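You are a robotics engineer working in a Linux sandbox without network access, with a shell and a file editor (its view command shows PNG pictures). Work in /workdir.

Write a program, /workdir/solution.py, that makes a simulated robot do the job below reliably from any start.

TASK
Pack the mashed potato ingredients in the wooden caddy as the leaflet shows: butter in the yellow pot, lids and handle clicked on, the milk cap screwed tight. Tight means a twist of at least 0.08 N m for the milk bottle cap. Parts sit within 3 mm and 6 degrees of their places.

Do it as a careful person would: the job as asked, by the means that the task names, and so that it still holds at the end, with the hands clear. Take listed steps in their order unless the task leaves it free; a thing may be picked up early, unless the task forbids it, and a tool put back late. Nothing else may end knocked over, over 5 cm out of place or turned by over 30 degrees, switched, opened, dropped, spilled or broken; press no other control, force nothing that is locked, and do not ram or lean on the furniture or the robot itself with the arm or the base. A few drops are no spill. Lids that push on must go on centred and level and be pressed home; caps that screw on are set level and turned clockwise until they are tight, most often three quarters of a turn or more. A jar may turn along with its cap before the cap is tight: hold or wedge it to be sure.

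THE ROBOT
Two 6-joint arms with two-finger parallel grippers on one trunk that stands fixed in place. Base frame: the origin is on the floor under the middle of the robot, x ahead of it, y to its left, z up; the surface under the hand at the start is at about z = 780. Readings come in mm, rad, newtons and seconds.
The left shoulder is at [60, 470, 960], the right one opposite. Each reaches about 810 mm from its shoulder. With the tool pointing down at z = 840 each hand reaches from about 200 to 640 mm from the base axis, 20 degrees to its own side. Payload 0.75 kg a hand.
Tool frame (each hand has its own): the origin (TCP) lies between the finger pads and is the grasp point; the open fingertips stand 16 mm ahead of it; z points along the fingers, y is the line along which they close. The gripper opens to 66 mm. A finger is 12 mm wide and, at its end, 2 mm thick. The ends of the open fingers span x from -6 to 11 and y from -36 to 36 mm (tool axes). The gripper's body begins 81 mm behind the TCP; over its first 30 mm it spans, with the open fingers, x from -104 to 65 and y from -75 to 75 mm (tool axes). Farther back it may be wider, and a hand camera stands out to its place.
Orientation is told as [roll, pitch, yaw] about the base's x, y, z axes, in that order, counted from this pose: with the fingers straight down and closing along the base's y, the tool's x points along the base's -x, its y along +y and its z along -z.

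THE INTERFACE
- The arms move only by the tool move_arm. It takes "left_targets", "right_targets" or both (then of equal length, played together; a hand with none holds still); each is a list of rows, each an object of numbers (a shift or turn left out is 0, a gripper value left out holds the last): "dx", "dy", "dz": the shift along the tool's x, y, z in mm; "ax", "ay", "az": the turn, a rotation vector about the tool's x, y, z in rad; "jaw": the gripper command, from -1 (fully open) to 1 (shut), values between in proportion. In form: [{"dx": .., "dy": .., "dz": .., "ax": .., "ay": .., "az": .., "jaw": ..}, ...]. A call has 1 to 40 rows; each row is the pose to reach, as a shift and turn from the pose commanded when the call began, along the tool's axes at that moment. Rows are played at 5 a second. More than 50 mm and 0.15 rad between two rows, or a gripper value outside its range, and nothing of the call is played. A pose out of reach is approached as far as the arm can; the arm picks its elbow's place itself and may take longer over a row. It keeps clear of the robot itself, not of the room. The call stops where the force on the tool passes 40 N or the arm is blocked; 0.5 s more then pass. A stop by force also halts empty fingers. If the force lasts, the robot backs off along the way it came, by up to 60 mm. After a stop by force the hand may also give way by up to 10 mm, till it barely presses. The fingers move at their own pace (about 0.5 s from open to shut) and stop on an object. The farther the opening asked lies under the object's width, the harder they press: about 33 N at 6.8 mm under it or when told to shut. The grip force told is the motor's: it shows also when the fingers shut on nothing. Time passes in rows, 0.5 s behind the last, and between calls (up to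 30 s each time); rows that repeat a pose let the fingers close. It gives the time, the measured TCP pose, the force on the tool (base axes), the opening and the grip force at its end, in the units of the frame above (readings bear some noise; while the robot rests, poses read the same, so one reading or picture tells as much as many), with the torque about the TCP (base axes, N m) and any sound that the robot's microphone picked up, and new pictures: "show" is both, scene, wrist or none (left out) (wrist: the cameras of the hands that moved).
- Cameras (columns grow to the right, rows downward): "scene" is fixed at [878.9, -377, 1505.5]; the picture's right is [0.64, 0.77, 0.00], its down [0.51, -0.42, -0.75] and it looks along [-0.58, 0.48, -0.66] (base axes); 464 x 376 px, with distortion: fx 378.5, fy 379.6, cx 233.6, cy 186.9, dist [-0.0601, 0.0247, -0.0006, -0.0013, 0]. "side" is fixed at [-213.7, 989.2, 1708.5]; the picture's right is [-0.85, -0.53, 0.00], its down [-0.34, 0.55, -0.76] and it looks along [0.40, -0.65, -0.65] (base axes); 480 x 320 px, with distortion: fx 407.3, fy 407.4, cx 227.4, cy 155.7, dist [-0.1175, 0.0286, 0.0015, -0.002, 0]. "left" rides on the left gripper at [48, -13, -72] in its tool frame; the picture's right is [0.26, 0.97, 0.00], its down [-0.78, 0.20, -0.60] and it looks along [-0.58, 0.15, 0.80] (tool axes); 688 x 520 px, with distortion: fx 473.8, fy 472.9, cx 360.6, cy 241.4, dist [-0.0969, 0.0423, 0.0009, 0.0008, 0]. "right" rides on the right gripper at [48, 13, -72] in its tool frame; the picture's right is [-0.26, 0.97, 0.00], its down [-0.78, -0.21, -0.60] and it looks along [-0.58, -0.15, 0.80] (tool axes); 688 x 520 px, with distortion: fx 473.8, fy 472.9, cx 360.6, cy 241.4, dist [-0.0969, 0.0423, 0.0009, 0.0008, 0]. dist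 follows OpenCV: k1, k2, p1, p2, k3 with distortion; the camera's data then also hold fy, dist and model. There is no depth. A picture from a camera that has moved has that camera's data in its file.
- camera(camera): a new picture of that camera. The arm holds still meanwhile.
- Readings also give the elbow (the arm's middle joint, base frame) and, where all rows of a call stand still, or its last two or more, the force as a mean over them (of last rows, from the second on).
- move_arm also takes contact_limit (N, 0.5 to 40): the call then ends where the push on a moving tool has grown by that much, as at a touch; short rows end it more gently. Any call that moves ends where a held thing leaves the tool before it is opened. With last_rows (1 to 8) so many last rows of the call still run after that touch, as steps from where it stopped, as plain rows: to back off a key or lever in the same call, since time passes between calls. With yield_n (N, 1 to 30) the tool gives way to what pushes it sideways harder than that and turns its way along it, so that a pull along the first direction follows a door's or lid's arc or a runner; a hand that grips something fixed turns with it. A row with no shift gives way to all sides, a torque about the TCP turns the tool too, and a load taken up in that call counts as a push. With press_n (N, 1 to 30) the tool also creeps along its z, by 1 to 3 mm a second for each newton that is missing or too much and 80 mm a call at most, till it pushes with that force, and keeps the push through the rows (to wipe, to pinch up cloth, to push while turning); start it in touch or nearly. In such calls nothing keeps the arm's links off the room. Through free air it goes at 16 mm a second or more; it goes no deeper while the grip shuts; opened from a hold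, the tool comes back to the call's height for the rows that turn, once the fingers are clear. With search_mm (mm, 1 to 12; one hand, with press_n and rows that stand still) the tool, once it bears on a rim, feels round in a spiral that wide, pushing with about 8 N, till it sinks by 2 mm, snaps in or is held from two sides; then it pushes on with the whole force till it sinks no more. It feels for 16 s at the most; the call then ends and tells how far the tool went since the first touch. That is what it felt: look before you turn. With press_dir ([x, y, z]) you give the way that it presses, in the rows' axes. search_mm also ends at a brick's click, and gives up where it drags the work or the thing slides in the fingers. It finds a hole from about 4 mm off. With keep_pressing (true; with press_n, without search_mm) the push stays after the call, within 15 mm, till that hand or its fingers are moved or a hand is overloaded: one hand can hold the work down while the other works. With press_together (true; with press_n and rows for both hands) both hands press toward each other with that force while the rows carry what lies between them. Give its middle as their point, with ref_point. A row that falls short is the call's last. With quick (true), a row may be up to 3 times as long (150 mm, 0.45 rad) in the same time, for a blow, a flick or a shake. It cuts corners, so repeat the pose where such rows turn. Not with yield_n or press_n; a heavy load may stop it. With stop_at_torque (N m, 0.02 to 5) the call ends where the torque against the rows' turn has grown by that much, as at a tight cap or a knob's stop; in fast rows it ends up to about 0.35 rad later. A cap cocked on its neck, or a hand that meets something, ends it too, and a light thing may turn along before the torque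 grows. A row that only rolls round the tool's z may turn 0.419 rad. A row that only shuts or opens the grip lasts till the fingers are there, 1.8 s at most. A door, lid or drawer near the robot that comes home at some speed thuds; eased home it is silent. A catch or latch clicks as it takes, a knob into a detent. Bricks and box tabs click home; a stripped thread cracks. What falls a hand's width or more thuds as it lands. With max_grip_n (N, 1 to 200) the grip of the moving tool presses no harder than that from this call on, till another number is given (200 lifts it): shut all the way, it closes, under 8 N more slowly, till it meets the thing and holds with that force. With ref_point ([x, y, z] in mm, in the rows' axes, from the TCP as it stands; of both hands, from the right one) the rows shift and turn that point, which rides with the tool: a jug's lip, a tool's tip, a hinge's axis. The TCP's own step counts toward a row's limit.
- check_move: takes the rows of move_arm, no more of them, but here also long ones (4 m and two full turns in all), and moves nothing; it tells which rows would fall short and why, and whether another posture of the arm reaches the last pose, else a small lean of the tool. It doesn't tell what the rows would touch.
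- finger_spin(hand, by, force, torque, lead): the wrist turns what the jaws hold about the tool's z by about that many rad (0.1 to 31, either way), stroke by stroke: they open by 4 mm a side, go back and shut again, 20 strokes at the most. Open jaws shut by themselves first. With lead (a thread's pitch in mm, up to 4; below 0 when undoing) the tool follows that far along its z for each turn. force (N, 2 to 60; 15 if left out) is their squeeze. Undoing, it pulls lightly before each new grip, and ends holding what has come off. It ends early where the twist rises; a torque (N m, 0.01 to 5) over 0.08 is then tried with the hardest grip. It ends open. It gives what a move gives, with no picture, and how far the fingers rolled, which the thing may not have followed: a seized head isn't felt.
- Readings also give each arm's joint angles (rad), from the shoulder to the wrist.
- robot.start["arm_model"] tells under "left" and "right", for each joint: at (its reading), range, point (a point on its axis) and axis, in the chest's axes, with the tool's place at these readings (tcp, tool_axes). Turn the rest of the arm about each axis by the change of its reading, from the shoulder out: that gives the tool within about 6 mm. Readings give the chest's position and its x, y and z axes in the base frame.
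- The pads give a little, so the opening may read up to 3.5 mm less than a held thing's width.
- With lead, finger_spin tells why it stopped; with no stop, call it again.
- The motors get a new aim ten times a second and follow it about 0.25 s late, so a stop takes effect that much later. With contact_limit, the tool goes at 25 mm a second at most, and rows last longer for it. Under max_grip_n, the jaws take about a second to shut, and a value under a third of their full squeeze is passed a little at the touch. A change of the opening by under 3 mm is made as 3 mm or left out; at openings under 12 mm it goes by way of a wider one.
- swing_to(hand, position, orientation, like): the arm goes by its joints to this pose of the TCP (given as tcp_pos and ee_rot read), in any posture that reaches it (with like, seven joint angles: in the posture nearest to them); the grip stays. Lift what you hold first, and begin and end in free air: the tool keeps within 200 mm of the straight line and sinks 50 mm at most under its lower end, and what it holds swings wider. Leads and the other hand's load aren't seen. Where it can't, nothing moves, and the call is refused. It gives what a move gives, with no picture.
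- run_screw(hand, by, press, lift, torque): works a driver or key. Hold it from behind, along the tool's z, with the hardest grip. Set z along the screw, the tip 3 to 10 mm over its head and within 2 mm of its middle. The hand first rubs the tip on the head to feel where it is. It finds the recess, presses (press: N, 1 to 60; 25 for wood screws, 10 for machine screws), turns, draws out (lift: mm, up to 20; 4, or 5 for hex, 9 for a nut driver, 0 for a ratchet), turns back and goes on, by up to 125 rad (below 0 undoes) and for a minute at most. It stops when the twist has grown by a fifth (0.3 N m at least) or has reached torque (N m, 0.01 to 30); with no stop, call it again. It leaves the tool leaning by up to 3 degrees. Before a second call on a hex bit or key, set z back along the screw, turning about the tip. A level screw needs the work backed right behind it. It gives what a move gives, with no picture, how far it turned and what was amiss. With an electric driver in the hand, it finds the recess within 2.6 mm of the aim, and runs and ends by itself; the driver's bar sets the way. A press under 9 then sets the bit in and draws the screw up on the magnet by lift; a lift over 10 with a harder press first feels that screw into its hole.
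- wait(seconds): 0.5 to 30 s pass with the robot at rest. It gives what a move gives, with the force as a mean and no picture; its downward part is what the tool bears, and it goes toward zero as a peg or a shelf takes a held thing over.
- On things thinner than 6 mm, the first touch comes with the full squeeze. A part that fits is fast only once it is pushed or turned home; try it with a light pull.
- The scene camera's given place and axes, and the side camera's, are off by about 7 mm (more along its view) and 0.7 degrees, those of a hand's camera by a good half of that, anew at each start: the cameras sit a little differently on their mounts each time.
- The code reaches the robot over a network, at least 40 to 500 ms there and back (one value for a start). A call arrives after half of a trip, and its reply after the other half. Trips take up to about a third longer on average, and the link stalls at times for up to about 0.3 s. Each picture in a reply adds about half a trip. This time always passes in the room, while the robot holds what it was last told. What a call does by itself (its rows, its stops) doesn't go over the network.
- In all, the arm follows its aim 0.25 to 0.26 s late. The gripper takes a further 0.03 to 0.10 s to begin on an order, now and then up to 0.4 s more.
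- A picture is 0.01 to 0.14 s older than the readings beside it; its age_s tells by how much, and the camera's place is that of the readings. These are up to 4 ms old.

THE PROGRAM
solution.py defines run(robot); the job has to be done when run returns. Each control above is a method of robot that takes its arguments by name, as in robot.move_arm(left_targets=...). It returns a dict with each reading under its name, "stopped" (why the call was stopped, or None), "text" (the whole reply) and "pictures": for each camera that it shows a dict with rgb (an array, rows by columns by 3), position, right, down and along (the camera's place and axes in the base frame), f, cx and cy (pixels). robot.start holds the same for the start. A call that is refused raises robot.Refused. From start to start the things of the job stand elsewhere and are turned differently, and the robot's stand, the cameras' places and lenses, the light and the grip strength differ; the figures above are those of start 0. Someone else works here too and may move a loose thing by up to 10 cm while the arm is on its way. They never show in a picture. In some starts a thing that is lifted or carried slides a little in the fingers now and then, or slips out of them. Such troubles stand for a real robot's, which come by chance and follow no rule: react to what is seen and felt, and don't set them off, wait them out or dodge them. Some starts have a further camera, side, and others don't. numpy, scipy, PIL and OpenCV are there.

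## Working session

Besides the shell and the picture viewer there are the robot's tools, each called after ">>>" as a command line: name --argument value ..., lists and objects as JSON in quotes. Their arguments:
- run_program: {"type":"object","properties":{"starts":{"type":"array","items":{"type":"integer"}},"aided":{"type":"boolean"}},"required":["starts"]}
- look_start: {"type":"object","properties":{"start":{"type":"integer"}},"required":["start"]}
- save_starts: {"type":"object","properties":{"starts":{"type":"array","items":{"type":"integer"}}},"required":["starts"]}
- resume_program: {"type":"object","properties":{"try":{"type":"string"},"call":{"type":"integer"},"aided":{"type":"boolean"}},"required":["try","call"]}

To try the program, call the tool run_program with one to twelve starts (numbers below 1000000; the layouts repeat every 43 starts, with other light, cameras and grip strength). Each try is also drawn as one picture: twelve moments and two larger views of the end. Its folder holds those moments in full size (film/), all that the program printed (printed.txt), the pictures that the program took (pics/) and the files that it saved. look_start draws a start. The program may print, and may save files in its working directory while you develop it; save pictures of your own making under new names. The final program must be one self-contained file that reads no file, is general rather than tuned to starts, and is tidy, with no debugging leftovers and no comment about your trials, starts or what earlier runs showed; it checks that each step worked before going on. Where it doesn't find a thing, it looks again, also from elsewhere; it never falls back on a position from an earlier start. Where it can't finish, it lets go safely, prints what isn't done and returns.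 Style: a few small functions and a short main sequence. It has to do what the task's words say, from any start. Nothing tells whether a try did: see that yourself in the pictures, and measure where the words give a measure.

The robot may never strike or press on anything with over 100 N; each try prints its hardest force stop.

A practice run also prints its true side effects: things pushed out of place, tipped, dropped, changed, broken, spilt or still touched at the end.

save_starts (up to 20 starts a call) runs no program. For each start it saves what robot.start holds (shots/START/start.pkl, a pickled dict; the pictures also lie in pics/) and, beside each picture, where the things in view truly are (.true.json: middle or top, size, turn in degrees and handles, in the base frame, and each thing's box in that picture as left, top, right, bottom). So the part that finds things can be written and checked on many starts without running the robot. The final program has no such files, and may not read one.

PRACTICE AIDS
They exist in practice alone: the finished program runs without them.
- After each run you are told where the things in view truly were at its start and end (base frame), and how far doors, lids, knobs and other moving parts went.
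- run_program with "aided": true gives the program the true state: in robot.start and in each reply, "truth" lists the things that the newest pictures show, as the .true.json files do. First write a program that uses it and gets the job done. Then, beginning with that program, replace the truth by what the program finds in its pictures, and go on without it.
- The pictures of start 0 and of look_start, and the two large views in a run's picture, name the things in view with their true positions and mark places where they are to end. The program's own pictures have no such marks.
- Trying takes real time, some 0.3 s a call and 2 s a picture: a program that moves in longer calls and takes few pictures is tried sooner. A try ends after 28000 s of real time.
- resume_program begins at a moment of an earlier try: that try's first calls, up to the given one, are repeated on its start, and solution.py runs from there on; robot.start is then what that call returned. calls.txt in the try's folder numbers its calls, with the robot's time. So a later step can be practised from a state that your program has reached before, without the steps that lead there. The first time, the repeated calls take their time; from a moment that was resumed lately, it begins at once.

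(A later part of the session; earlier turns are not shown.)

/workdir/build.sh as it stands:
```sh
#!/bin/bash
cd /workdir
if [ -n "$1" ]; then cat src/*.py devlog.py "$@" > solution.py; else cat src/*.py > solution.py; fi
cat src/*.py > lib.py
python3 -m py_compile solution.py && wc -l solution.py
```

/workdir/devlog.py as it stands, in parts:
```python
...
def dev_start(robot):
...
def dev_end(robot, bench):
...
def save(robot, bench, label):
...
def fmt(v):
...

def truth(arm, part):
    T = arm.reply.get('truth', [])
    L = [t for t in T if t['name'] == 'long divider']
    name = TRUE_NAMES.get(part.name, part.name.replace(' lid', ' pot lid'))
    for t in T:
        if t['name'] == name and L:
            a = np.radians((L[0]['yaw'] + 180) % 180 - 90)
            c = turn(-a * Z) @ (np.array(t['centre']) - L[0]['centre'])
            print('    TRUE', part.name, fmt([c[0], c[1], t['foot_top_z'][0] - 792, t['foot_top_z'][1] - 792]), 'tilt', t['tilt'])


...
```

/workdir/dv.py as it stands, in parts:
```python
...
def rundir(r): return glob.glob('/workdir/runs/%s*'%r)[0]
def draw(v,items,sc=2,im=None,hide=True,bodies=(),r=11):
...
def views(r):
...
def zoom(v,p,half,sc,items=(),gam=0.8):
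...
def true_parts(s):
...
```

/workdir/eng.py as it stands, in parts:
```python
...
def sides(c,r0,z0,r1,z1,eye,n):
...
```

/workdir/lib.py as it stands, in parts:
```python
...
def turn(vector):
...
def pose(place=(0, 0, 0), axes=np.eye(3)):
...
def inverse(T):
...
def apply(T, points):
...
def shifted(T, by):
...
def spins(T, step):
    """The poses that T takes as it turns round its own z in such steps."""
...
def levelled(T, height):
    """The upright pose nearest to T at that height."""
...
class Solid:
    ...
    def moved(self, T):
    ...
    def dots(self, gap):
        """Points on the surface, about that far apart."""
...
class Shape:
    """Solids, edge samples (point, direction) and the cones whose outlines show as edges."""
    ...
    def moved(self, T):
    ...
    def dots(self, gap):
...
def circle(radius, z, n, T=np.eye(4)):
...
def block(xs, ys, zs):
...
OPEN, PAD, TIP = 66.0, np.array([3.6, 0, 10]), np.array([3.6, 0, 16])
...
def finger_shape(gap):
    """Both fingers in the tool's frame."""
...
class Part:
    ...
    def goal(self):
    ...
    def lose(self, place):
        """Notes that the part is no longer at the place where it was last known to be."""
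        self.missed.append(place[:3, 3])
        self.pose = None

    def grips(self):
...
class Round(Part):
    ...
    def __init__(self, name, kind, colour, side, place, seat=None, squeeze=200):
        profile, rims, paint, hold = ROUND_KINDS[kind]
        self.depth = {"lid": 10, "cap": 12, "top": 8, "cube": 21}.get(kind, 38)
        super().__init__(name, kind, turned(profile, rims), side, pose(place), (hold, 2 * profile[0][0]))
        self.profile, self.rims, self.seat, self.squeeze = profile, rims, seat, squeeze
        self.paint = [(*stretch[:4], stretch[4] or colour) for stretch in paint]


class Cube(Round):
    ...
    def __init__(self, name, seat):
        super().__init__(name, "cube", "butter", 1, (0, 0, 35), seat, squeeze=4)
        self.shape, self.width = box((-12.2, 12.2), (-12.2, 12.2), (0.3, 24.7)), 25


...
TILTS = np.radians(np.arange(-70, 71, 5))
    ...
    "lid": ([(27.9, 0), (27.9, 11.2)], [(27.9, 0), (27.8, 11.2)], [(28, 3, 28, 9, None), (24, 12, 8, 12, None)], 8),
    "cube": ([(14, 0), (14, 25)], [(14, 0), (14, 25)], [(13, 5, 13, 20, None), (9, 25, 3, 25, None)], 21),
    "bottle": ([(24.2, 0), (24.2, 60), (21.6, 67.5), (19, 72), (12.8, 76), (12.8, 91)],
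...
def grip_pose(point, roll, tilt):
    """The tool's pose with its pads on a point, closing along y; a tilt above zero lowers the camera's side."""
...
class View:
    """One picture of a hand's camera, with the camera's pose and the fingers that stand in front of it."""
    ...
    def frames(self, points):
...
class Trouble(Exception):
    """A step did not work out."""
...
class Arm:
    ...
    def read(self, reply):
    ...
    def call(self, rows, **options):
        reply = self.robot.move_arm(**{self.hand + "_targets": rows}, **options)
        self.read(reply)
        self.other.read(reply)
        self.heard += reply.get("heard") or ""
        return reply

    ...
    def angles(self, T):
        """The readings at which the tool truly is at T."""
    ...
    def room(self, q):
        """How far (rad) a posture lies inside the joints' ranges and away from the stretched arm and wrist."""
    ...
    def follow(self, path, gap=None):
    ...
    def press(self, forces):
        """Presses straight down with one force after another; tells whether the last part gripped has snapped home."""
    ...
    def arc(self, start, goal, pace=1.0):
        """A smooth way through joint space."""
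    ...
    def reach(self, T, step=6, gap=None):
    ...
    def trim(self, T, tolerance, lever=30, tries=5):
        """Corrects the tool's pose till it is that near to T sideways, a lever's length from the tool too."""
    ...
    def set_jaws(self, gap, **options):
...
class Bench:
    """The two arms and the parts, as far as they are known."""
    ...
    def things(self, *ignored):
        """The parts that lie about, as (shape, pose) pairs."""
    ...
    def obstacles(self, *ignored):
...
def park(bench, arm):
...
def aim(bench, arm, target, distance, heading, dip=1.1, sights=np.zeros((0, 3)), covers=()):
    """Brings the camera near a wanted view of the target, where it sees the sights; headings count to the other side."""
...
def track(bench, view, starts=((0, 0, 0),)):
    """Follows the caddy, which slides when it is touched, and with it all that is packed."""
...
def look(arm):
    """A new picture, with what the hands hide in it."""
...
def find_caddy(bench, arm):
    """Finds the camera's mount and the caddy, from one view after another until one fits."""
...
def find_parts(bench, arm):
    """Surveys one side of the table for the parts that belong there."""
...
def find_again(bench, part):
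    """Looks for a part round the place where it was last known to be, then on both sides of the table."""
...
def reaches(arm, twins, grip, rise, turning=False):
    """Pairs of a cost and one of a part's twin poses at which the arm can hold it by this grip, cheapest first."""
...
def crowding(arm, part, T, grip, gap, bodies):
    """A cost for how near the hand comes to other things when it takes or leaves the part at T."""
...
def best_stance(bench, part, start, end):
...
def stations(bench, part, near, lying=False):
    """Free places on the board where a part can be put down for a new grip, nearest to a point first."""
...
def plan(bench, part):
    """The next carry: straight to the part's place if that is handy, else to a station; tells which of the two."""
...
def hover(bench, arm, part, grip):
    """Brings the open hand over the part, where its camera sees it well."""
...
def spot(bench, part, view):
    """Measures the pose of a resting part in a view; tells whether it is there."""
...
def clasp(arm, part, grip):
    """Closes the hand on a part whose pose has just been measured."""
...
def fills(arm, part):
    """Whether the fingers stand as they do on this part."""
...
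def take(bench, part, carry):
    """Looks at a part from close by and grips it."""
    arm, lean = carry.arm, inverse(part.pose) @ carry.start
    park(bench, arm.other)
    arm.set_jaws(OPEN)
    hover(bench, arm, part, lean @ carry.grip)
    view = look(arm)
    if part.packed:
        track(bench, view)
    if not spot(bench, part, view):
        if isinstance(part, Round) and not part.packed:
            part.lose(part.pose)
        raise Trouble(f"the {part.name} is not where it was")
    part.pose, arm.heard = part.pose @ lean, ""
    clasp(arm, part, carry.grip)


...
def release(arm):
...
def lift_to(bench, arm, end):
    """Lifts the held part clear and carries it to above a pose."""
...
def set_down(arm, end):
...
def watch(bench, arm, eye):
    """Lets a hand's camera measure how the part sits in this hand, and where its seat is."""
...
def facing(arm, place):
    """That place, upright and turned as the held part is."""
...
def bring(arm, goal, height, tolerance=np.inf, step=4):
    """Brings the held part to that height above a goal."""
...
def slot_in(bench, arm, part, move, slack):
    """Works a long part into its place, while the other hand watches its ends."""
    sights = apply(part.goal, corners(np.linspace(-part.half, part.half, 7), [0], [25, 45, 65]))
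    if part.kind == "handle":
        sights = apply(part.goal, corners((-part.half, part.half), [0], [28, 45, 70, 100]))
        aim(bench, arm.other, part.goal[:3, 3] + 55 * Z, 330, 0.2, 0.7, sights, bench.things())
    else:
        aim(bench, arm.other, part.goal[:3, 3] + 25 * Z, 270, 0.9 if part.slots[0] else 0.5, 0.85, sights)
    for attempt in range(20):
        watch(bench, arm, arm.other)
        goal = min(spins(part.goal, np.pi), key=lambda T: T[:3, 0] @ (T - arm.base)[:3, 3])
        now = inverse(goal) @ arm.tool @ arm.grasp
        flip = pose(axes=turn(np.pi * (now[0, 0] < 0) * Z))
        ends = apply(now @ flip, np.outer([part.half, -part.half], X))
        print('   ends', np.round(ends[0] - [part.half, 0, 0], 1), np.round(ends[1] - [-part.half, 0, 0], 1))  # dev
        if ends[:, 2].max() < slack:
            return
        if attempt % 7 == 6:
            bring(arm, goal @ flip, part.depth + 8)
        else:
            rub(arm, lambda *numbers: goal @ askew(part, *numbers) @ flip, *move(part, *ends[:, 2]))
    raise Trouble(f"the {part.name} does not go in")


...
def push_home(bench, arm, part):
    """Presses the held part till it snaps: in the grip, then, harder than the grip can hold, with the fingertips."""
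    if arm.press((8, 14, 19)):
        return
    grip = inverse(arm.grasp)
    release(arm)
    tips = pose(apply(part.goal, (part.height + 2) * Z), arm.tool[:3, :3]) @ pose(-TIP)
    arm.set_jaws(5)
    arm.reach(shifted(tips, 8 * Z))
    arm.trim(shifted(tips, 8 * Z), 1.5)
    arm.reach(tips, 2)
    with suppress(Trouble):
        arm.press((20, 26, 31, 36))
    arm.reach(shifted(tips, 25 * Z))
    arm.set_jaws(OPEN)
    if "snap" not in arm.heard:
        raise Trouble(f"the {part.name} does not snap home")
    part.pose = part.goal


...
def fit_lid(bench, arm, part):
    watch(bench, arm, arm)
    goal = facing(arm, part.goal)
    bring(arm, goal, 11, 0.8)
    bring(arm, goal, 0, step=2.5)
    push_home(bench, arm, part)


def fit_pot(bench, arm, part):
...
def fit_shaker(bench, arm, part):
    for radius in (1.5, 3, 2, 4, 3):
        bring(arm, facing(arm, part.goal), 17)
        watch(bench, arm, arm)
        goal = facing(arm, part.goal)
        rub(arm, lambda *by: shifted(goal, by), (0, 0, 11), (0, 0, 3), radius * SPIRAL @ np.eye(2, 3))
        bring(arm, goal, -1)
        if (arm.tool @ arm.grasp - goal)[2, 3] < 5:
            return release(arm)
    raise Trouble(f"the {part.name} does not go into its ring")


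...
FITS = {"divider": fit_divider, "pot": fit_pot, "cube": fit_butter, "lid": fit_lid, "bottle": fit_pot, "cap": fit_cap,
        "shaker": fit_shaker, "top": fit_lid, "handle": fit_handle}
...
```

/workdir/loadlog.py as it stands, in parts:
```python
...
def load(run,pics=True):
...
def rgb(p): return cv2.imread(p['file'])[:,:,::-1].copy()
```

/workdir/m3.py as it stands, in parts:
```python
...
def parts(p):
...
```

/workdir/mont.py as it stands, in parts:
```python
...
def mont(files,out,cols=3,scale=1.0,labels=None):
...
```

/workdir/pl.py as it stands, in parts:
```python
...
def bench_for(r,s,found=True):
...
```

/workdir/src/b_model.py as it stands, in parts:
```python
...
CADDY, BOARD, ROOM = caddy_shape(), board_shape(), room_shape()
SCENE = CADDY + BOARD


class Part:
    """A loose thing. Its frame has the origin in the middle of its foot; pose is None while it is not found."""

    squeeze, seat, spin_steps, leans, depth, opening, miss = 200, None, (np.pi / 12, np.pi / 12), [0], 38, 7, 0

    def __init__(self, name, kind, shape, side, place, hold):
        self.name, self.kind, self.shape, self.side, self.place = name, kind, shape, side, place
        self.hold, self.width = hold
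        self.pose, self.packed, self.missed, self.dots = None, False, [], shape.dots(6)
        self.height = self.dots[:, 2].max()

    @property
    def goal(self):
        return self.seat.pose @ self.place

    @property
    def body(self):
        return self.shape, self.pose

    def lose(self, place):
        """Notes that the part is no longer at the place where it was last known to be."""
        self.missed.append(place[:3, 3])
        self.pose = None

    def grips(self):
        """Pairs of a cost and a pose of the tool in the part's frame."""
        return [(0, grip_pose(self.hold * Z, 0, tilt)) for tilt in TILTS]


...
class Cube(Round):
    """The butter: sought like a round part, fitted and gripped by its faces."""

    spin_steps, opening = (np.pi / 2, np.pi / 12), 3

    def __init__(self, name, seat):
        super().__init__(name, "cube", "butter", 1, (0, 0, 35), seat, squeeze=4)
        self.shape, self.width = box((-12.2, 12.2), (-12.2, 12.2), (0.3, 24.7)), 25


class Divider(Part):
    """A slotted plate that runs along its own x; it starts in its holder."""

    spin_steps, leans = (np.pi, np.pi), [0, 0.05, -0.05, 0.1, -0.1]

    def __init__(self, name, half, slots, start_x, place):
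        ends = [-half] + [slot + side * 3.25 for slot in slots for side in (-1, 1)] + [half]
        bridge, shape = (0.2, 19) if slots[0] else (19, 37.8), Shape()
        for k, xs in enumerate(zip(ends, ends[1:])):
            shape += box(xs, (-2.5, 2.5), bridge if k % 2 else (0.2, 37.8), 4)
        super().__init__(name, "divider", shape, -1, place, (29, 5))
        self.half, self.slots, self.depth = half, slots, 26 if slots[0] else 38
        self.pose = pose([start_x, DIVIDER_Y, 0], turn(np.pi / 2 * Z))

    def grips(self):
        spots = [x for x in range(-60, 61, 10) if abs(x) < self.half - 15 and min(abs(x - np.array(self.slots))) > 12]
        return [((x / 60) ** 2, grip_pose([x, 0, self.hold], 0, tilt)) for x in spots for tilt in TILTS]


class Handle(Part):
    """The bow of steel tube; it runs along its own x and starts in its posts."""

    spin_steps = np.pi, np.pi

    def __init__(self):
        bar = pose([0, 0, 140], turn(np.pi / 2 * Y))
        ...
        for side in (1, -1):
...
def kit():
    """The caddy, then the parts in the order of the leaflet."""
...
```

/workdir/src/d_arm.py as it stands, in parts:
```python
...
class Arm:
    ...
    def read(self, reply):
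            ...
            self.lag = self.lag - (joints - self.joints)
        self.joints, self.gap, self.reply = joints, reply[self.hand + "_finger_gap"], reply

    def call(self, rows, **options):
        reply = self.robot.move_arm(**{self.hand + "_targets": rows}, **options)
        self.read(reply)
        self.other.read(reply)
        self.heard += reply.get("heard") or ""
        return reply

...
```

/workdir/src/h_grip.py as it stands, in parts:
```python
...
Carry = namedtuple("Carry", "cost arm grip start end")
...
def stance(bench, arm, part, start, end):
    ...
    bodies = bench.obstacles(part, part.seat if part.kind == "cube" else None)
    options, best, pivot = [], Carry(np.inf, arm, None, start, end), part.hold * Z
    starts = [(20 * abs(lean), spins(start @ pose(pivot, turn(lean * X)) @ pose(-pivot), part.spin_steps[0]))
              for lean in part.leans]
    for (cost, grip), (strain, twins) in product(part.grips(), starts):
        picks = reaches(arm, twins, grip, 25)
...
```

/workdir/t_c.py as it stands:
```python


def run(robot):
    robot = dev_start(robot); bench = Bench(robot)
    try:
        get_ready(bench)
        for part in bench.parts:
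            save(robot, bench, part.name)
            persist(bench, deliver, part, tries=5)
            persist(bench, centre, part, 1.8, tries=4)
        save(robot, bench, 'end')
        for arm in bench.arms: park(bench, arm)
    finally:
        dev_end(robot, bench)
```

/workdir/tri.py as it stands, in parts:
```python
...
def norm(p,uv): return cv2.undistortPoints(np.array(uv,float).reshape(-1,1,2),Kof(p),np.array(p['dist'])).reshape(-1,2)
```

View /workdir/v/a.png

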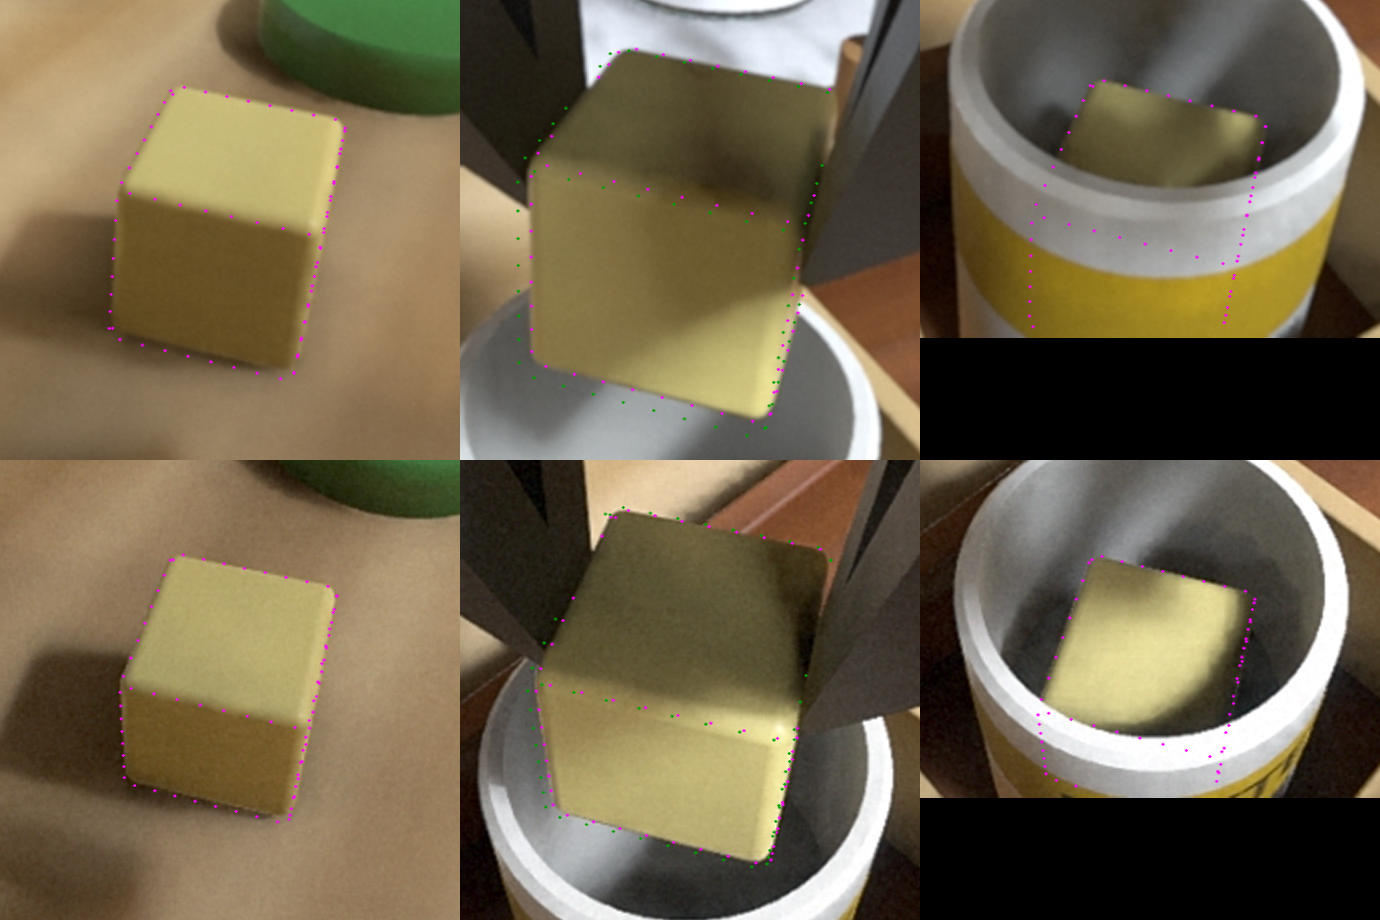

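```bash
cd /workdir; cat > p2.py <<'EOF'
from pl import *
b=bench_for('012_start9',9); p=b.parts[0]; arm=b.arms[1]
print(arm.lengths,arm.errors, arm.base[:3,3])
bodies=b.obstacles(p); pivot=p.hold*Z
for lean in (0,.05,.1,.15,.2,-.05,-.1,-.15,-.2):
    st=p.pose@pose(pivot,turn(lean*X))@pose(-pivot); res=[]
    for x in (-90,-80,-60,-20,20,60,80,90):
      for tilt in TILTS:
        g=grip_pose([x,0,p.hold],0,tilt)
        for tw in spins(st,np.pi):
            q=arm.angles(tw@g); r=min(arm.room(q),arm.room(arm.angles(shifted(tw@g,25*Z))))
            if r>-0.2: res.append((round(r,2),x,round(np.degrees(tilt)),round(crowding(arm,p,tw,g,19,bodies),2),np.round(q,2)))
    res.sort(key=lambda r:-r[0]); ok=[r for r in res if r[3]<np.inf]
    print(lean,len(res),res[:1],ok[:2])
b=bench_for('012_start20',20)
print({p.name:np.round(p.pose[:3,3]) for p in b.parts[3:12]})
EOF
python3 p2.py
```

```text
[305.82 300.   199.74] [-67.1   16.76  -8.89   0.     0.01  -0.05   0.    -0.02  -0.06  -0.03  -0.04  -0.9    0.95  -1.2    0.     0.  ] [-400.47 -529.5   176.38]
0 0 [] []
0.05 0 [] []
0.1 0 [] []
0.15 0 [] []
0.2 0 [] []
-0.05 14 [(np.float64(-0.11), 80, -45, inf, array([-0.  ,  1.44,  0.23,  0.85,  1.49,  1.51]))] []
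-0.1 70 [(np.float64(0.07), 90, -35, inf, array([0.03, 1.31, 0.42, 0.68, 1.37, 1.5 ]))] [(np.float64(-0.1), 20, -35, np.float64(0.13), array([0.14, 1.38, 0.27, 0.66, 1.36, 1.64])), (np.float64(-0.15), -20, 40, np.float64(0.75), array([ 0.13,  1.42,  0.22,  0.75,  1.39, -1.53]))]
-0.15 106 [(np.float64(0.16), 90, -25, inf, array([0.08, 1.22, 0.53, 0.5 , 1.26, 1.56]))] [(np.float64(0.09), 80, -15, np.float64(2.29), array([0.16, 1.24, 0.46, 0.3 , 1.29, 1.71])), (np.float64(0.08), -80, 20, np.float64(1.51), array([ 0.13,  1.25,  0.44,  0.4 ,  1.3 , -1.48]))]
-0.2 151 [(np.float64(0.21), 80, -20, inf, array([0.13, 1.17, 0.61, 0.41, 1.16, 1.61]))] [(np.float64(0.2), 80, -15, np.float64(2.29), array([0.16, 1.18, 0.59, 0.3 , 1.18, 1.68])), (np.float64(0.19), -80, 15, np.float64(0.15), array([ 0.17,  1.19,  0.55,  0.3 ,  1.21, -1.45]))]
{'yellow pot': array([ 25., 375.,   0.]), 'green pot': array([-64., 289.,   0.]), 'blue pot': array([-65., 205.,   1.]), 'purple pot': array([-51., 439.,  12.]), 'butter': array([170., 159.,   0.]), 'yellow lid': array([115., 205.,  -0.]), 'green lid': array([ 25., 205.,   0.]), 'blue lid': array([118., 415.,  -0.]), 'purple lid': array([114., 290.,   1.])}
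```

```bash
cd /workdir; cat > p2.py <<'EOF'
from pl import *
b=bench_for('012_start20',20); arm=b.arms[0]
for p in b.parts[:7]: p.pose=p.goal; p.packed=True
p=b.parts[7]; print(np.round(p.pose,2), true_parts(20)['butter'])
bodies=b.obstacles(p,p.seat)
for dy in (0,.2,-.2,.4,-.4):
  for tw in spins(p.pose@pose(axes=turn(dy*Z)),np.pi/2):
    res=[]
    for tilt in TILTS:
        g=grip_pose(p.hold*Z,0,tilt); q=arm.angles(tw@g); r=min(arm.room(q),arm.room(arm.angles(shifted(tw@g,25*Z))))
        if r>0: res.append('%d:%.1f'%(round(np.degrees(tilt)),crowding(arm,p,tw,g,39,bodies)))
    print(dy,round(np.degrees(np.arctan2(tw[1,0],tw[0,0]))),' '.join(res))
EOF
python3 p2.py; python3 tr.py
```

```text
[[  1.     0.03   0.   170.13]
 [ -0.03   1.     0.   159.34]
 [ -0.    -0.     1.     0.06]
 [  0.     0.     0.     1.  ]] (array([170., 159.,  12.]), 0, 88.0, 0.0)
0 -2 -15:inf -10:inf -5:inf 0:inf 5:inf 10:inf 15:inf 20:inf 25:inf 30:inf 35:inf 40:inf 45:inf
0 88 -70:inf -65:inf -60:inf -55:inf -50:inf -45:inf -40:inf -35:inf -30:inf -25:inf -20:inf -15:inf -10:inf -5:inf 0:inf 5:inf 10:inf 15:inf 20:inf 25:inf 30:inf
0 178 -45:inf -40:inf -35:inf -30:inf -25:inf -20:inf -15:inf -10:inf -5:inf 0:inf 5:inf 10:inf 15:inf
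0 -92 -25:inf -20:inf -15:inf -10:inf -5:inf 0:inf 5:inf 10:inf 15:inf 20:inf 25:inf 30:inf 35:inf 40:inf 45:inf 50:inf 55:inf 60:inf 65:inf 70:inf
0.2 10 -15:inf -10:inf -5:inf 0:inf 5:inf 10:inf 15:inf 20:inf 25:inf 30:inf 35:inf 40:inf 45:inf 50:inf
0.2 100 -60:inf -55:inf -50:inf -45:inf -40:inf -35:inf -30:inf -25:inf -20:inf -15:inf -10:inf -5:inf 0:inf 5:inf 10:inf 15:inf 20:inf
0.2 -170 -50:inf -45:inf -40:inf -35:inf -30:inf -25:inf -20:inf -15:inf -10:inf -5:inf 0:inf 5:inf 10:inf 15:inf
0.2 -80 -20:inf -15:inf -10:inf -5:inf 0:inf 5:inf 10:inf 15:inf 20:0.6 25:0.2 30:0.5 35:1.7 40:inf 45:inf 50:inf 55:inf 60:inf
-0.2 -13 -10:inf -5:inf 0:inf 5:inf 10:inf 15:inf 20:inf 25:inf 30:inf 35:inf
-0.2 77 -70:inf -65:inf -60:inf -55:inf -50:inf -45:inf -40:inf -35:inf -30:inf -25:inf -20:inf -15:inf -10:inf -5:inf 0:inf 5:inf 10:inf 15:inf 20:inf 25:inf 30:inf 35:inf 40:inf
-0.2 167 -35:inf -30:inf -25:inf -20:inf -15:inf -10:inf -5:inf 0:inf 5:inf 10:inf 15:inf
-0.2 -103 -40:inf -35:inf -30:inf -25:inf -20:inf -15:inf -10:inf -5:inf 0:inf 5:inf 10:inf 15:inf 20:inf 25:inf 30:inf 35:inf 40:inf 45:inf 50:inf 55:inf 60:inf 65:inf 70:inf
0.4 21 -20:inf -15:inf -10:inf -5:inf 0:inf 5:inf 10:inf 15:inf 20:inf 25:inf 30:inf 35:inf 40:inf 45:inf 50:inf 55:inf 60:inf
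0.4 111 -50:inf -45:inf -40:0.1 -35:inf -30:inf -25:inf -20:2.3 -15:inf -10:inf -5:inf 0:inf 5:inf 10:inf 15:inf
0.4 -159 -60:inf -55:inf -50:inf -45:inf -40:inf -35:inf -30:inf -25:inf -20:inf -15:inf -10:inf -5:inf 0:inf 5:inf 10:inf 15:inf 20:inf
0.4 -69 -15:inf -10:inf -5:inf 0:inf 5:inf 10:inf 15:1.8 20:0.6 25:0.1 30:0.0 35:0.0 40:0.0 45:0.2 50:0.2
-0.4 -24 -10:inf -5:inf 0:inf 5:inf 10:inf 15:inf 20:inf 25:inf 30:inf
-0.4 66 -70:inf -65:inf -60:inf -55:inf -50:inf -45:inf -40:inf -35:inf -30:inf -25:inf -20:inf -15:inf -10:inf -5:inf 0:inf 5:inf 10:inf 15:inf 20:inf 25:inf 30:inf 35:inf 40:inf 45:inf 50:inf 55:inf 60:inf
-0.4 156 -30:inf -25:inf -20:inf -15:inf -10:inf
-0.4 -114 -55:inf -50:inf -45:inf -40:inf -35:inf -30:inf -25:inf -20:inf -15:inf -10:inf -5:inf 0:inf 5:inf 10:inf 15:inf 20:inf 25:inf 30:inf 35:inf 40:inf 45:inf 50:inf 55:inf 60:inf 65:inf 70:inf
0 [318 100] pepper(43,-443,19) cap(-59,-435,2 t23)
1 [368 -50] butter(39,413,28) salt(-59,-477,2 t90) pepper(47,-456,19)
2 [368 100] pepper(-90,-437,19)
3 [518 -50] salt(55,-472,2 t90) pepper(0,-477,19)
4 [418 -50] butter(26,440,22 t21) blueL(26,348,6) cap(-73,-479,-5)
5 [418 -50] garlic(-78,440,22 t21) salt(31,-449,19) pepper(46,-172,31)
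6 [418 -50] 
7 [318   0] garlic(-103,406,28) butter(14,419,28) pepper(-4,-459,19) cap(-61,-446,-5)
8 [468  50] garlic(-94,358,28) salt(91,-165,31) pepper(24,-469,19) cap(-51,-472,-5)
9 [518  50] salt(62,-449,19) pepper(-89,-464,19) blueL(88,425,5 t24)
10 [368   0] salt(-19,-466,19) pepper(47,-466,2 t90)
11 [368   0] salt(48,-167,31) pepper(62,-469,2 t90)
12 [368  50] pepper(-46,-460,19) blueL(115,416,6)
13 [ 518 -100] garlic(-49,400,28) pepper(12,-462,19) cap(-53,-449,-5)
14 [318 -50] pepper(30,-462,19) cap(-47,-451,-5)
15 [318 -50] garlic(-44,412,28) salt(-42,-472,2 t90) pepper(0,-465,19) blueL(105,428,4 t21)
16 [468 -50] garlic(-78,438,23 t23) salt(8,-172,31) pepper(-109,-440,19) blueL(114,425,5 t23)
17 [468   0] garlic(-85,402,28) salt(12,-174,31)
18 [468  50] garlic(-81,416,28) butter(11,413,28) salt(-111,-59,31) pepper(-100,-471,2 t90)
19 [418 -50] pepper(74,-442,19)
20 [368  50] garlic(-52,468,13 t90) butter(170,159,12) salt(-106,-451,19) pepper(-43,-446,19) blueL(118,415,6) cap(44,-169,7)
21 [318 100] garlic(-73,475,13 t90) butter(17,414,28) pepper(10,-456,19) blueL(108,406,6)
22 [468  50] butter(49,409,28) milk(-34,-465,33) salt(109,-167,31)
23 [368 100] garlic(-97,368,28) cream(18,419,28) butter(47,350,28) pepper(-34,-455,19)
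24 [468 -50] pepper(-18,-440,19) blueL(82,382,6)
25 [468  50] pepper(-110,-472,2 t90)
26 [468  50] garlic(-86,401,28) blueL(128,429,4 t20)
27 [468 100] butter(20,409,28) salt(36,-168,31) pepper(101,-476,2 t90)
28 [368 -50] salt(36,-445,19) cap(-70,-458,-5)
29 [368 -50] garlic(-88,405,28) butter(17,410,28) salt(79,-476,2 t90) pepper(3,-444,19) blueL(122,405,6)
```

```bash
cd /workdir; python3 - <<'EOF'
def rep(f,a,b):
    s=open(f).read(); assert a in s,(f,a); open(f,'w').write(s.replace(a,b))
rep('src/b_model.py','''    squeeze, seat, spin_steps, leans, depth, opening, miss = 200, None, (np.pi / 12, np.pi / 12), [0], 38, 7, 0
''','''    squeeze, seat, spin_steps, depth, opening, miss = 200, None, (np.pi / 12, np.pi / 12), 38, 7, 0
    leans = [(0, np.eye(4))]  # how the closing fingers may turn it, with a cost for each
''')
rep('src/b_model.py','''    spin_steps, opening = (np.pi / 2, np.pi / 12), 3
''','''    spin_steps, opening = (np.pi / 2, np.pi / 12), 3
    leans = [(3 * abs(spin), pose(axes=turn(spin * Z))) for spin in (0, 0.2, -0.2, 0.4, -0.4)]
''')
rep('src/b_model.py','''    spin_steps, leans = (np.pi, np.pi), [0, 0.05, -0.05, 0.1, -0.1]
''','''    spin_steps = np.pi, np.pi
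    leans = [(16 * lean, pose(8 * Z, turn(-lean * X)) @ pose(-8 * Z)) for lean in (0, 0.06, 0.11, 0.15, 0.19)]
''')
rep('src/b_model.py','range(-60, 61, 10) if','range(-80, 81, 10) if')
rep('src/h_grip.py','''    options, best, pivot = [], Carry(np.inf, arm, None, start, end), part.hold * Z
    starts = [(20 * abs(lean), spins(start @ pose(pivot, turn(lean * X)) @ pose(-pivot), part.spin_steps[0]))
              for lean in part.leans]
''','''    options, best = [], Carry(np.inf, arm, None, start, end)
    starts = [(strain, spins(start @ lean, part.spin_steps[0])) for strain, lean in part.leans]
''')
EOF
./build.sh t_c.py; cat > p2.py <<'EOF'
from pl import *
b=bench_for('012_start9',9); arm=b.arms[1]
print([(p.name,np.round(p.pose[:3,3]),round(p.pose[2,2],3)) for p in b.parts[-5:]])
V=views('012_start9'); p=b.parts[-2]
ims=[zoom(v,p.pose[:3,3],150,2,[(p.shape,p.pose,(255,0,255))]) for v in V if v.frames(apply(inverse(v.pose),p.pose[:3,3][None]))[0]]
mont(ims,'v/a.png',4,1)
for q in b.parts[:-2]: q.pose=q.goal; q.packed=True
bodies=b.obstacles(p)
for tw in spins(p.pose,np.pi/6):
    res=[]
    for tilt in TILTS[::2]:
        g=grip_pose(p.hold*Z,0,tilt); q=arm.angles(tw@g); r=min(arm.room(q),arm.room(arm.angles(shifted(tw@g,25*Z))))
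        if r>0: res.append('%d:%.1f'%(round(np.degrees(tilt)),crowding(arm,p,tw,g,43,bodies)))
    print(round(np.degrees(np.arctan2(tw[1,0],tw[0,0]))),' '.join(res))
EOF
python3 p2.py; timeout 500 python3 pl.py 9 20
```

```text
1851 solution.py
[('salt', array([  62., -449.,  -12.]), np.float64(1.0)), ('pepper', array([ -87., -464.,  -12.]), np.float64(1.0)), ('salt top', array([  12., -458.,  -12.]), np.float64(1.0)), ('pepper top', array([ 167., -238.,    0.]), np.float64(0.731)), ('handle', array([145.,   0.,   0.]), np.float64(1.0))]
0 
40 
70 
94 
116 
143 
-180 
-140 
-110 
-86 
-64 
-37 
9 [518.  50.] 59s ldiv r4.4 t25(18s) ->(-100,-50) l0.7 t14; ldiv r0.2 t4(30s) ->(-100,-75) l0.4 t10; rdiv r1.7 t29; ypot l0.5 t25; gpot l0.1 t10; bpot l0.1 t14; ppot l0.0 t0; bbut l0.5 t25; ylid l0.5 t25; glid l0.2 t10; blid l0.3 t14; plid l0.2 t10; mbot r0.7 t29; mcap r1.1 t35; ssal r0.5 t25; ppep r0.2 t14; stop r0.5 t20; ptop NONE; hhan l2.4 t52
20 [368.  50.] 15s ldiv r0.4 t10; ldiv r1.4 t29; rdiv r0.2 t4; ypot l0.1 t10; gpot l0.0 t0; bpot l0.0 t5; ppot l1.9 t45; bbut l1.3 t25; ylid l0.2 t10; glid l0.2 t0; blid l0.2 t5; plid l0.2 t0; mbot r0.0 t4; mcap r0.0 t4; ssal r0.0 t0; ppep r0.0 t0; stop r0.1 t4; ptop r0.3 t5; hhan l0.3 t22
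```

View /workdir/v/a.png

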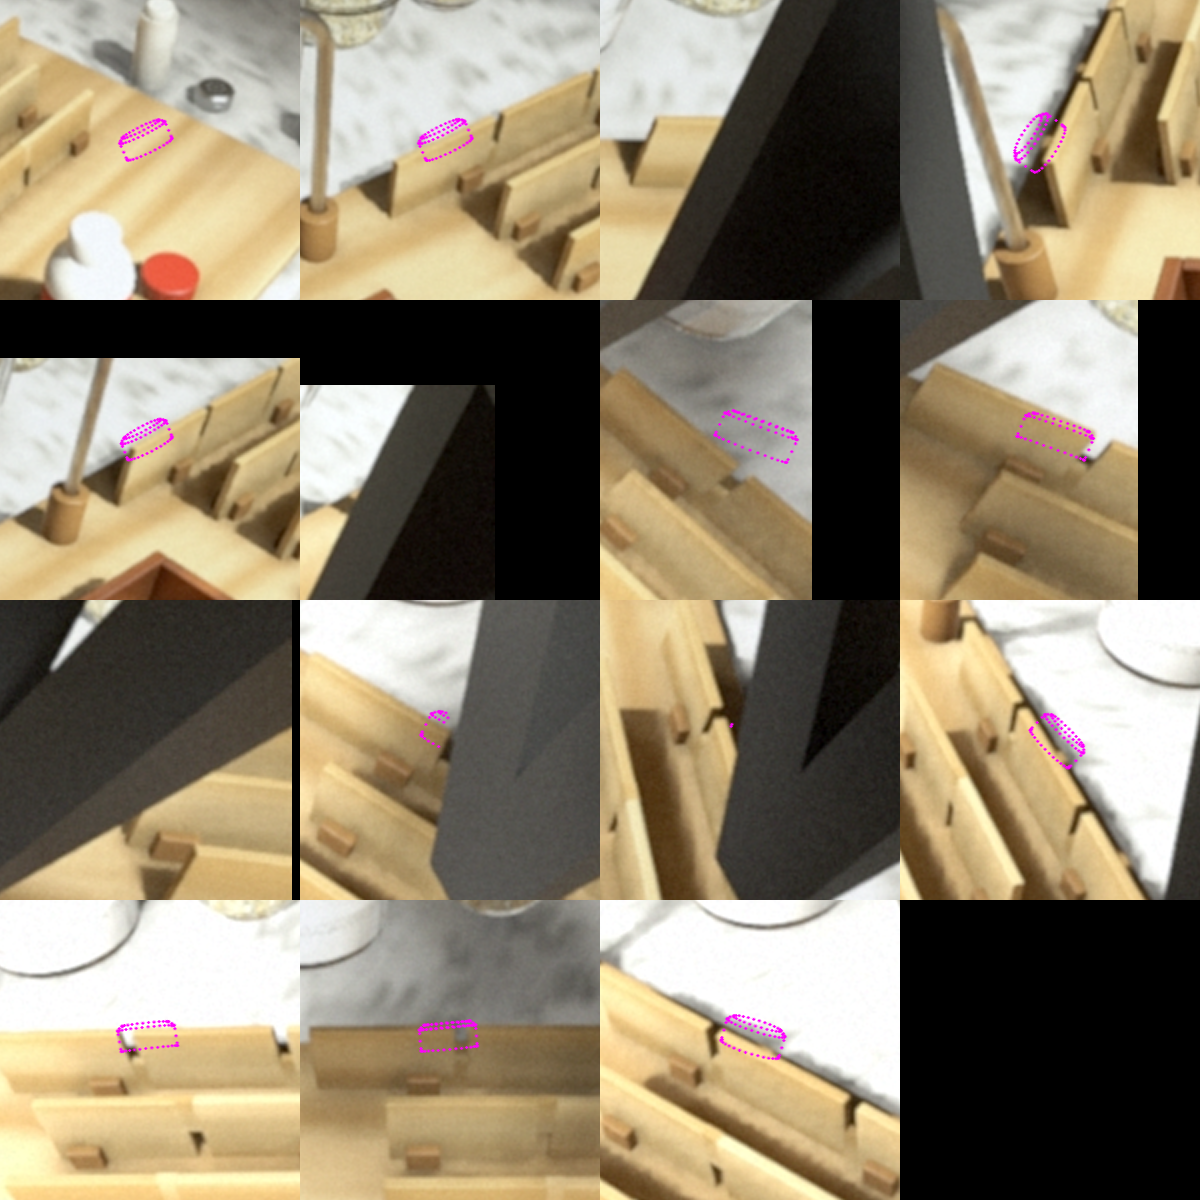

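```bash
cd /workdir; cat > rp.py <<'EOF'
def rep(f,a,b):
    f='/workdir/src/'+f if not f.startswith('/') and f[1]=='_' else f
    s=open(f).read(); assert s.count(a)==1,(f,s.count(a),a); open(f,'w').write(s.replace(a,b))
EOF
cat > src/k_pack.py <<'EOF'


# ---------------------------------------------------------------- packing

TOLERANCES = {"pot": 4, "lid": 1.8, "bottle": 4, "cap": 1.8}


def home_of(part):
    """Where a part belongs once all that is under it stands in its place."""
    return home_of(part.seat) @ part.place if part.seat else part.pose


def leave(arm, part):
    """Lets go of a part; a loose one is first stood, with what it is fastened to, in the middle of its cell."""
    if part.kind in TOLERANCES:
        bring(arm, facing(arm, home_of(part)), 1.5, 0.8)
    release(arm)


def deliver(bench, part):
    """Carries a part to its place, or to a station on the way."""
    if part.pose is None:
        find_again(bench, part)
    carry, direct = plan(bench, part)
    print(part.name, carry.arm.hand, direct, 'cost %.2f' % carry.cost, carry.grip is not None and 'tilt %.0f' % np.degrees(np.arccos(-carry.grip[2, 2])), 't%.0f' % carry.arm.reply['time'], 'call', bench.robot.n + bench.robot.n0)  # dev
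    arm = take(bench, part, carry)
    lift_to(bench, arm, carry.end)
    if not direct:
        return set_down(arm, carry.end)
    FITS[part.kind](bench, arm, part)
    part.packed = True
    if arm.held:
        leave(arm, part)
    part.pose = pose([*part.pose[:2, 3], part.goal[2, 3]]) if isinstance(part, Round) else part.goal


def close_views(bench, part):
    """Views of a packed part: from a hand that is near it already, then from several sides."""
    top = apply(part.pose, circle(part.width / 2, part.height, 8)[:, :3])
    for arm in bench.arms:
        if np.linalg.norm((arm.tool - part.pose)[:3, 3]) < 100:
            yield look(arm)
    for side, heading in product((part.side, -part.side), (0.8, 0)):
        arm = bench.arms[side < 0]
        park(bench, arm.other)
        aim(bench, arm, top.mean(0), 210, heading, 1.2, top, bench.things(part, part.seat))
        yield look(arm)


def offset(bench, part):
    """How far a packed part is seen to stand from its place."""
    for view in close_views(bench, part):
        if track(bench, view) and spot(bench, part, view):
            if part.kind in ("lid", "cap", "top"):
                part.seat.pose = part.pose @ inverse(part.place)
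            print('    off', part.name, fmt((part.pose - home_of(part))[:3, 3])); truth(bench, part)  # dev
            return np.linalg.norm((part.pose - home_of(part))[:2, 3])
    part.lose(part.pose)
    raise Trouble(f"the {part.name} is not seen in its place")


def let_go(bench, arm):
    """Frees a hand after a mishap: what it still holds is left at its place, or else stood on the board."""
    part, grip, here = arm.held, inverse(arm.grasp), arm.tool @ arm.grasp
    if not fills(arm, part):
        arm.held = None
        return part.lose(here)
    if np.linalg.norm((here - part.goal)[:2, 3]) < 20 and (here - part.goal)[2, 3] < 6:
        return release(arm)
    ends = [part.pose] if part.kind == "handle" else stations(bench, part, here[:3, 3])
    for end in (T for station in ends for T in spins(station, part.spin_steps[1])):
        if reaches(arm, [end], grip, part.depth + 15) and crowding(arm, part, end, grip, part.width + 14, bench.obstacles()) < 1:
            lift_to(bench, arm, end)
            return set_down(arm, end)
    raise Trouble(f"there is no place to put the {part.name} down")


def free_hands(bench):
    for arm in bench.arms:
        if arm.held:
            let_go(bench, arm)


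def pack(bench, part):
    """Works on a part till it is seen to sit in its place, and clears up after each mishap."""
    for attempt in range(12):
        try:
            free_hands(bench)
            if not part.packed:
                deliver(bench, part)
            elif not isinstance(part, Round) or offset(bench, part) < TOLERANCES.get(part.kind, 8) + 0.1 * attempt:
                return
            else:
                leave(take(bench, part, best_stance(bench, part, part.pose, part.pose)), part)
        except Trouble as trouble:
            print("Trying again:", trouble)
    raise Trouble(f"the {part.name} does not come to sit in its place")


def get_ready(bench):
    for arm in bench.arms:
        arm.follow(arm.arc(arm.joints, arm.home))
    for arm in bench.arms:
        find_caddy(bench, arm)
        find_parts(bench, arm)
        park(bench, arm)


def finish(bench):
    with suppress(Trouble):
        free_hands(bench)
    for arm in bench.arms:
        with suppress(Trouble):
            park(bench, arm)


def run(robot):
    bench = Bench(robot)
    *contents, handle = bench.parts
    closures = [part for part in contents if part.kind in ("lid", "cap", "top")]
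    try:
        get_ready(bench)
        for part in contents + closures + [handle] + closures:
            pack(bench, part)
        print("The caddy is packed.")
    except Trouble as trouble:
        print(f"Given up: {trouble}. Not packed:", ", ".join(part.name for part in bench.parts if not part.packed) or "nothing")
    finish(bench)
EOF
python3 - <<'EOF'
from rp import rep
rep('b_model.py','''    squeeze, seat, spin_steps, depth, opening, miss = 200, None, (np.pi / 12, np.pi / 12), 38, 7, 0
''','''    squeeze, seat, spin_steps, depth, opening = 200, None, (np.pi / 12, np.pi / 12), 38, 7
''')
rep('b_model.py','''        self.pose = None
''','''        self.pose, self.packed = None, False
''')
rep('b_model.py','''{"lid": 10, "cap": 12, "top": 8, "cube": 21}''','''{"lid": 10, "cap": 12, "top": 8}''')
rep('b_model.py','(0, 0, 35), seat','(0, 0, 16), seat')
rep('b_model.py','(9, 25, 3, 25, None)], 21)','(9, 25, 3, 25, None)], 22.5)')
rep('j_fit.py','''    goal = facing(arm, part.goal)
    bring(arm, goal, 29, 0.8)
    bring(arm, goal, 2, step=2.5)
    release(arm)
''','''    goal = facing(arm, part.goal)
    fingers = apply(inverse(arm.grasp), finger_shape(part.width + part.opening).dots(2))
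    lowest = part.seat.height - part.place[2, 3] - fingers[np.hypot(*fingers[:, :2].T) > 21, 2].min()
    bring(arm, goal, part.depth + 8, 1)
    bring(arm, goal, lowest + 1, 1, 2.5)
''')
rep('j_fit.py','''    if arm.press((8, 14, 19)):
        return
    grip = inverse(arm.grasp)
''','''    if arm.press((8, 14, 19)):
        return
''')
rep('j_fit.py','''    arm.reach(shifted(tips, 8 * Z))
    arm.trim(shifted(tips, 8 * Z), 1.5)
    arm.reach(tips, 2)
    with suppress(Trouble):
        arm.press((20, 26, 31, 36))
''','''    arm.reach(shifted(tips, 12 * Z))
    arm.trim(shifted(tips, 12 * Z), 1.5)
    with suppress(Trouble):
        arm.reach(tips, 2)
        arm.press((20, 26, 31, 36, 42))
''')
rep('j_fit.py','''        watch(bench, arm, arm.other)
    release(arm)
''','''        watch(bench, arm, arm.other)
''')
rep('j_fit.py','''[2, 3] < 5:
            return release(arm)
''','''[2, 3] < 5:
            return
''')
rep('i_carry.py','''    """Looks at a part from close by and grips it."""
    arm, lean = carry.arm, inverse(part.pose) @ carry.start
    park(bench, arm.other)
    arm.set_jaws(OPEN)
    hover(bench, arm, part, lean @ carry.grip)
    view = look(arm)
    if part.packed:
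        track(bench, view)
    if not spot(bench, part, view):
        if isinstance(part, Round) and not part.packed:
            part.lose(part.pose)
        raise Trouble(f"the {part.name} is not where it was")
    part.pose, arm.heard = part.pose @ lean, ""
    clasp(arm, part, carry.grip)
''','''    """Looks at a part from close by and grips it; gives the arm that holds it."""
    arm, lean = carry.arm, inverse(part.pose) @ carry.start
    if carry.grip is not None:
        park(bench, arm.other)
        arm.set_jaws(OPEN)
        hover(bench, arm, part, lean @ carry.grip)
        view = look(arm)
        if (not part.packed or track(bench, view)) and spot(bench, part, view):
            part.pose, arm.heard = part.pose @ lean, ""
            clasp(arm, part, carry.grip)
            return arm
    if isinstance(part, Round) and not part.packed:
        part.lose(part.pose)
    raise Trouble(f"the {part.name} is not where it was, or out of reach")
''')
rep('d_arm.py','''        reply = self.robot.move_arm(**{self.hand + "_targets": rows}, **options)
''','''        try:
            reply = self.robot.move_arm(**{self.hand + "_targets": rows}, **options)
        except self.robot.Refused as refusal:
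            raise Trouble(refusal) from None
''')
rep('/workdir/devlog.py','''def truth(arm, part):
    T = arm.reply.get('truth', [])
''','''def truth(bench, part):
    T = bench.arms[0].reply.get('truth', [])
''')
EOF
cat > t_c.py <<'EOF'


real_run, real_pack = run, pack


def run(robot):
    global pack, Bench
    robot = dev_start(robot); bench = Bench(robot); Bench = lambda robot: bench
    def pack(bench, part):
        if not part.packed: save(robot, bench, part.name)
        real_pack(bench, part)
    try:
        real_run(robot)
    finally:
        dev_end(robot, bench)
EOF
./build.sh t_c.py; python3 -m pyflakes lib.py | grep -v "undefined name '\(note\|tell\|at\|fmt\|truth\)'"; sed -n '/^def spot/,/^def clasp/p' lib.py
```

```text
1864 solution.py
def spot(bench, part, view):
    """Measures the pose of a resting part in a view; tells whether it is there."""
    doubt = rest_doubt(part.pose, 3) if isinstance(part, Round) else spread(2, 2, 1, 0.005, 0.005, 0.01)
    bodies = bench.obstacles(part)
    if part.kind == "cube" and part.packed:
        bodies = bench.obstacles(part, part.seat) + [(part.seat.shape, shifted(part.seat.pose, -22 * Z))]
    fit = Search(part.shape, part.pose, doubt + spread(0, 0, 0.5 if part.packed else 1.5, 0, 0, 0), view, bodies)
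    note(view, 'spot', part, fit)  # dev
    if fit.found:
        part.pose = fit.pose
    return fit.found
def clasp(arm, part, grip):
python3.13: No module named pyflakes
```

```bash
cd /workdir; python3 - <<'EOF'
from rp import rep
rep('d_arm.py','''        self.other.read(reply)
        self.heard += reply.get("heard") or ""
''','''        self.other.read(reply)
''')
rep('d_arm.py','''reply[self.hand + "_finger_gap"], reply
''','''reply[self.hand + "_finger_gap"], reply
        self.heard += reply.get("heard") or ""
''')
rep('i_carry.py','''    bodies = bench.obstacles(part)
    if part.kind == "cube" and part.packed:
        bodies = bench.obstacles(part, part.seat) + [(part.seat.shape, shifted(part.seat.pose, -22 * Z))]
''','''    inside = part.kind == "cube" and part.packed
    bodies = bench.obstacles(part, part.seat) + [(POT_WALL, part.seat.pose)] if inside else bench.obstacles(part)
''')
rep('b_model.py','''SCENE = CADDY + BOARD
''','''SCENE = CADDY + BOARD
POT_WALL = sum((block((21.6, 25), (-6.7, 6.7), (0, 55.8)).moved(T) for T in spins(np.eye(4), np.pi / 6)), Shape())
''')
rep('k_pack.py','pose([*part.pose[:2, 3], part.goal[2, 3]]) if','levelled(part.pose, part.goal[2, 3]) if')
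EOF
./build.sh t_c.py; cat > s2.py <<'EOF'
"""s2.py RUN call [call..]: overlays for the views taken at (or just after) these calls; or RUN name:label"""
from dv import *
import sys
d=rundir(sys.argv[1]); out,_=pickle.load(open(d+'/views.pkl','rb')); L=loadlog.load(d); K={p.name:p for p in kit()}
def view(o):
    p=L[o['call']][2]['pictures'][o['hand']]; p['rgb']=loadlog.rgb(p); v=View(p,o['mount'],o['gap']); v.pose=o['pose']; return v
sel=[]
for a in sys.argv[2:]:
    if a.lstrip('-').isdigit(): sel.append(out[int(a)] if int(a)<0 else [o for o in out if o['call']>=int(a)][0])
    else: sel+=[o for o in out if any(n==a for n,T in o['items'])]
ims=[]; sc=2 if len(sel)==1 else 1
for o in sel[:9]:
    items=[(K[n].shape,T,(255,0,255) if n!='caddy' else (0,255,0)) for n,T in o['items']]
    ims.append(draw(view(o),items,sc,r=9 if sc==2 else 12)[::-1,::-1].copy())
mont(ims,'v/a.png',min(len(ims),2 if len(ims)<5 else 3),1 if len(ims)<5 else .67,[o['call'] for o in sel])
print(len(sel))
EOF
python3 s2.py 036_start6 handle
```

```text
1864 solution.py
4
```

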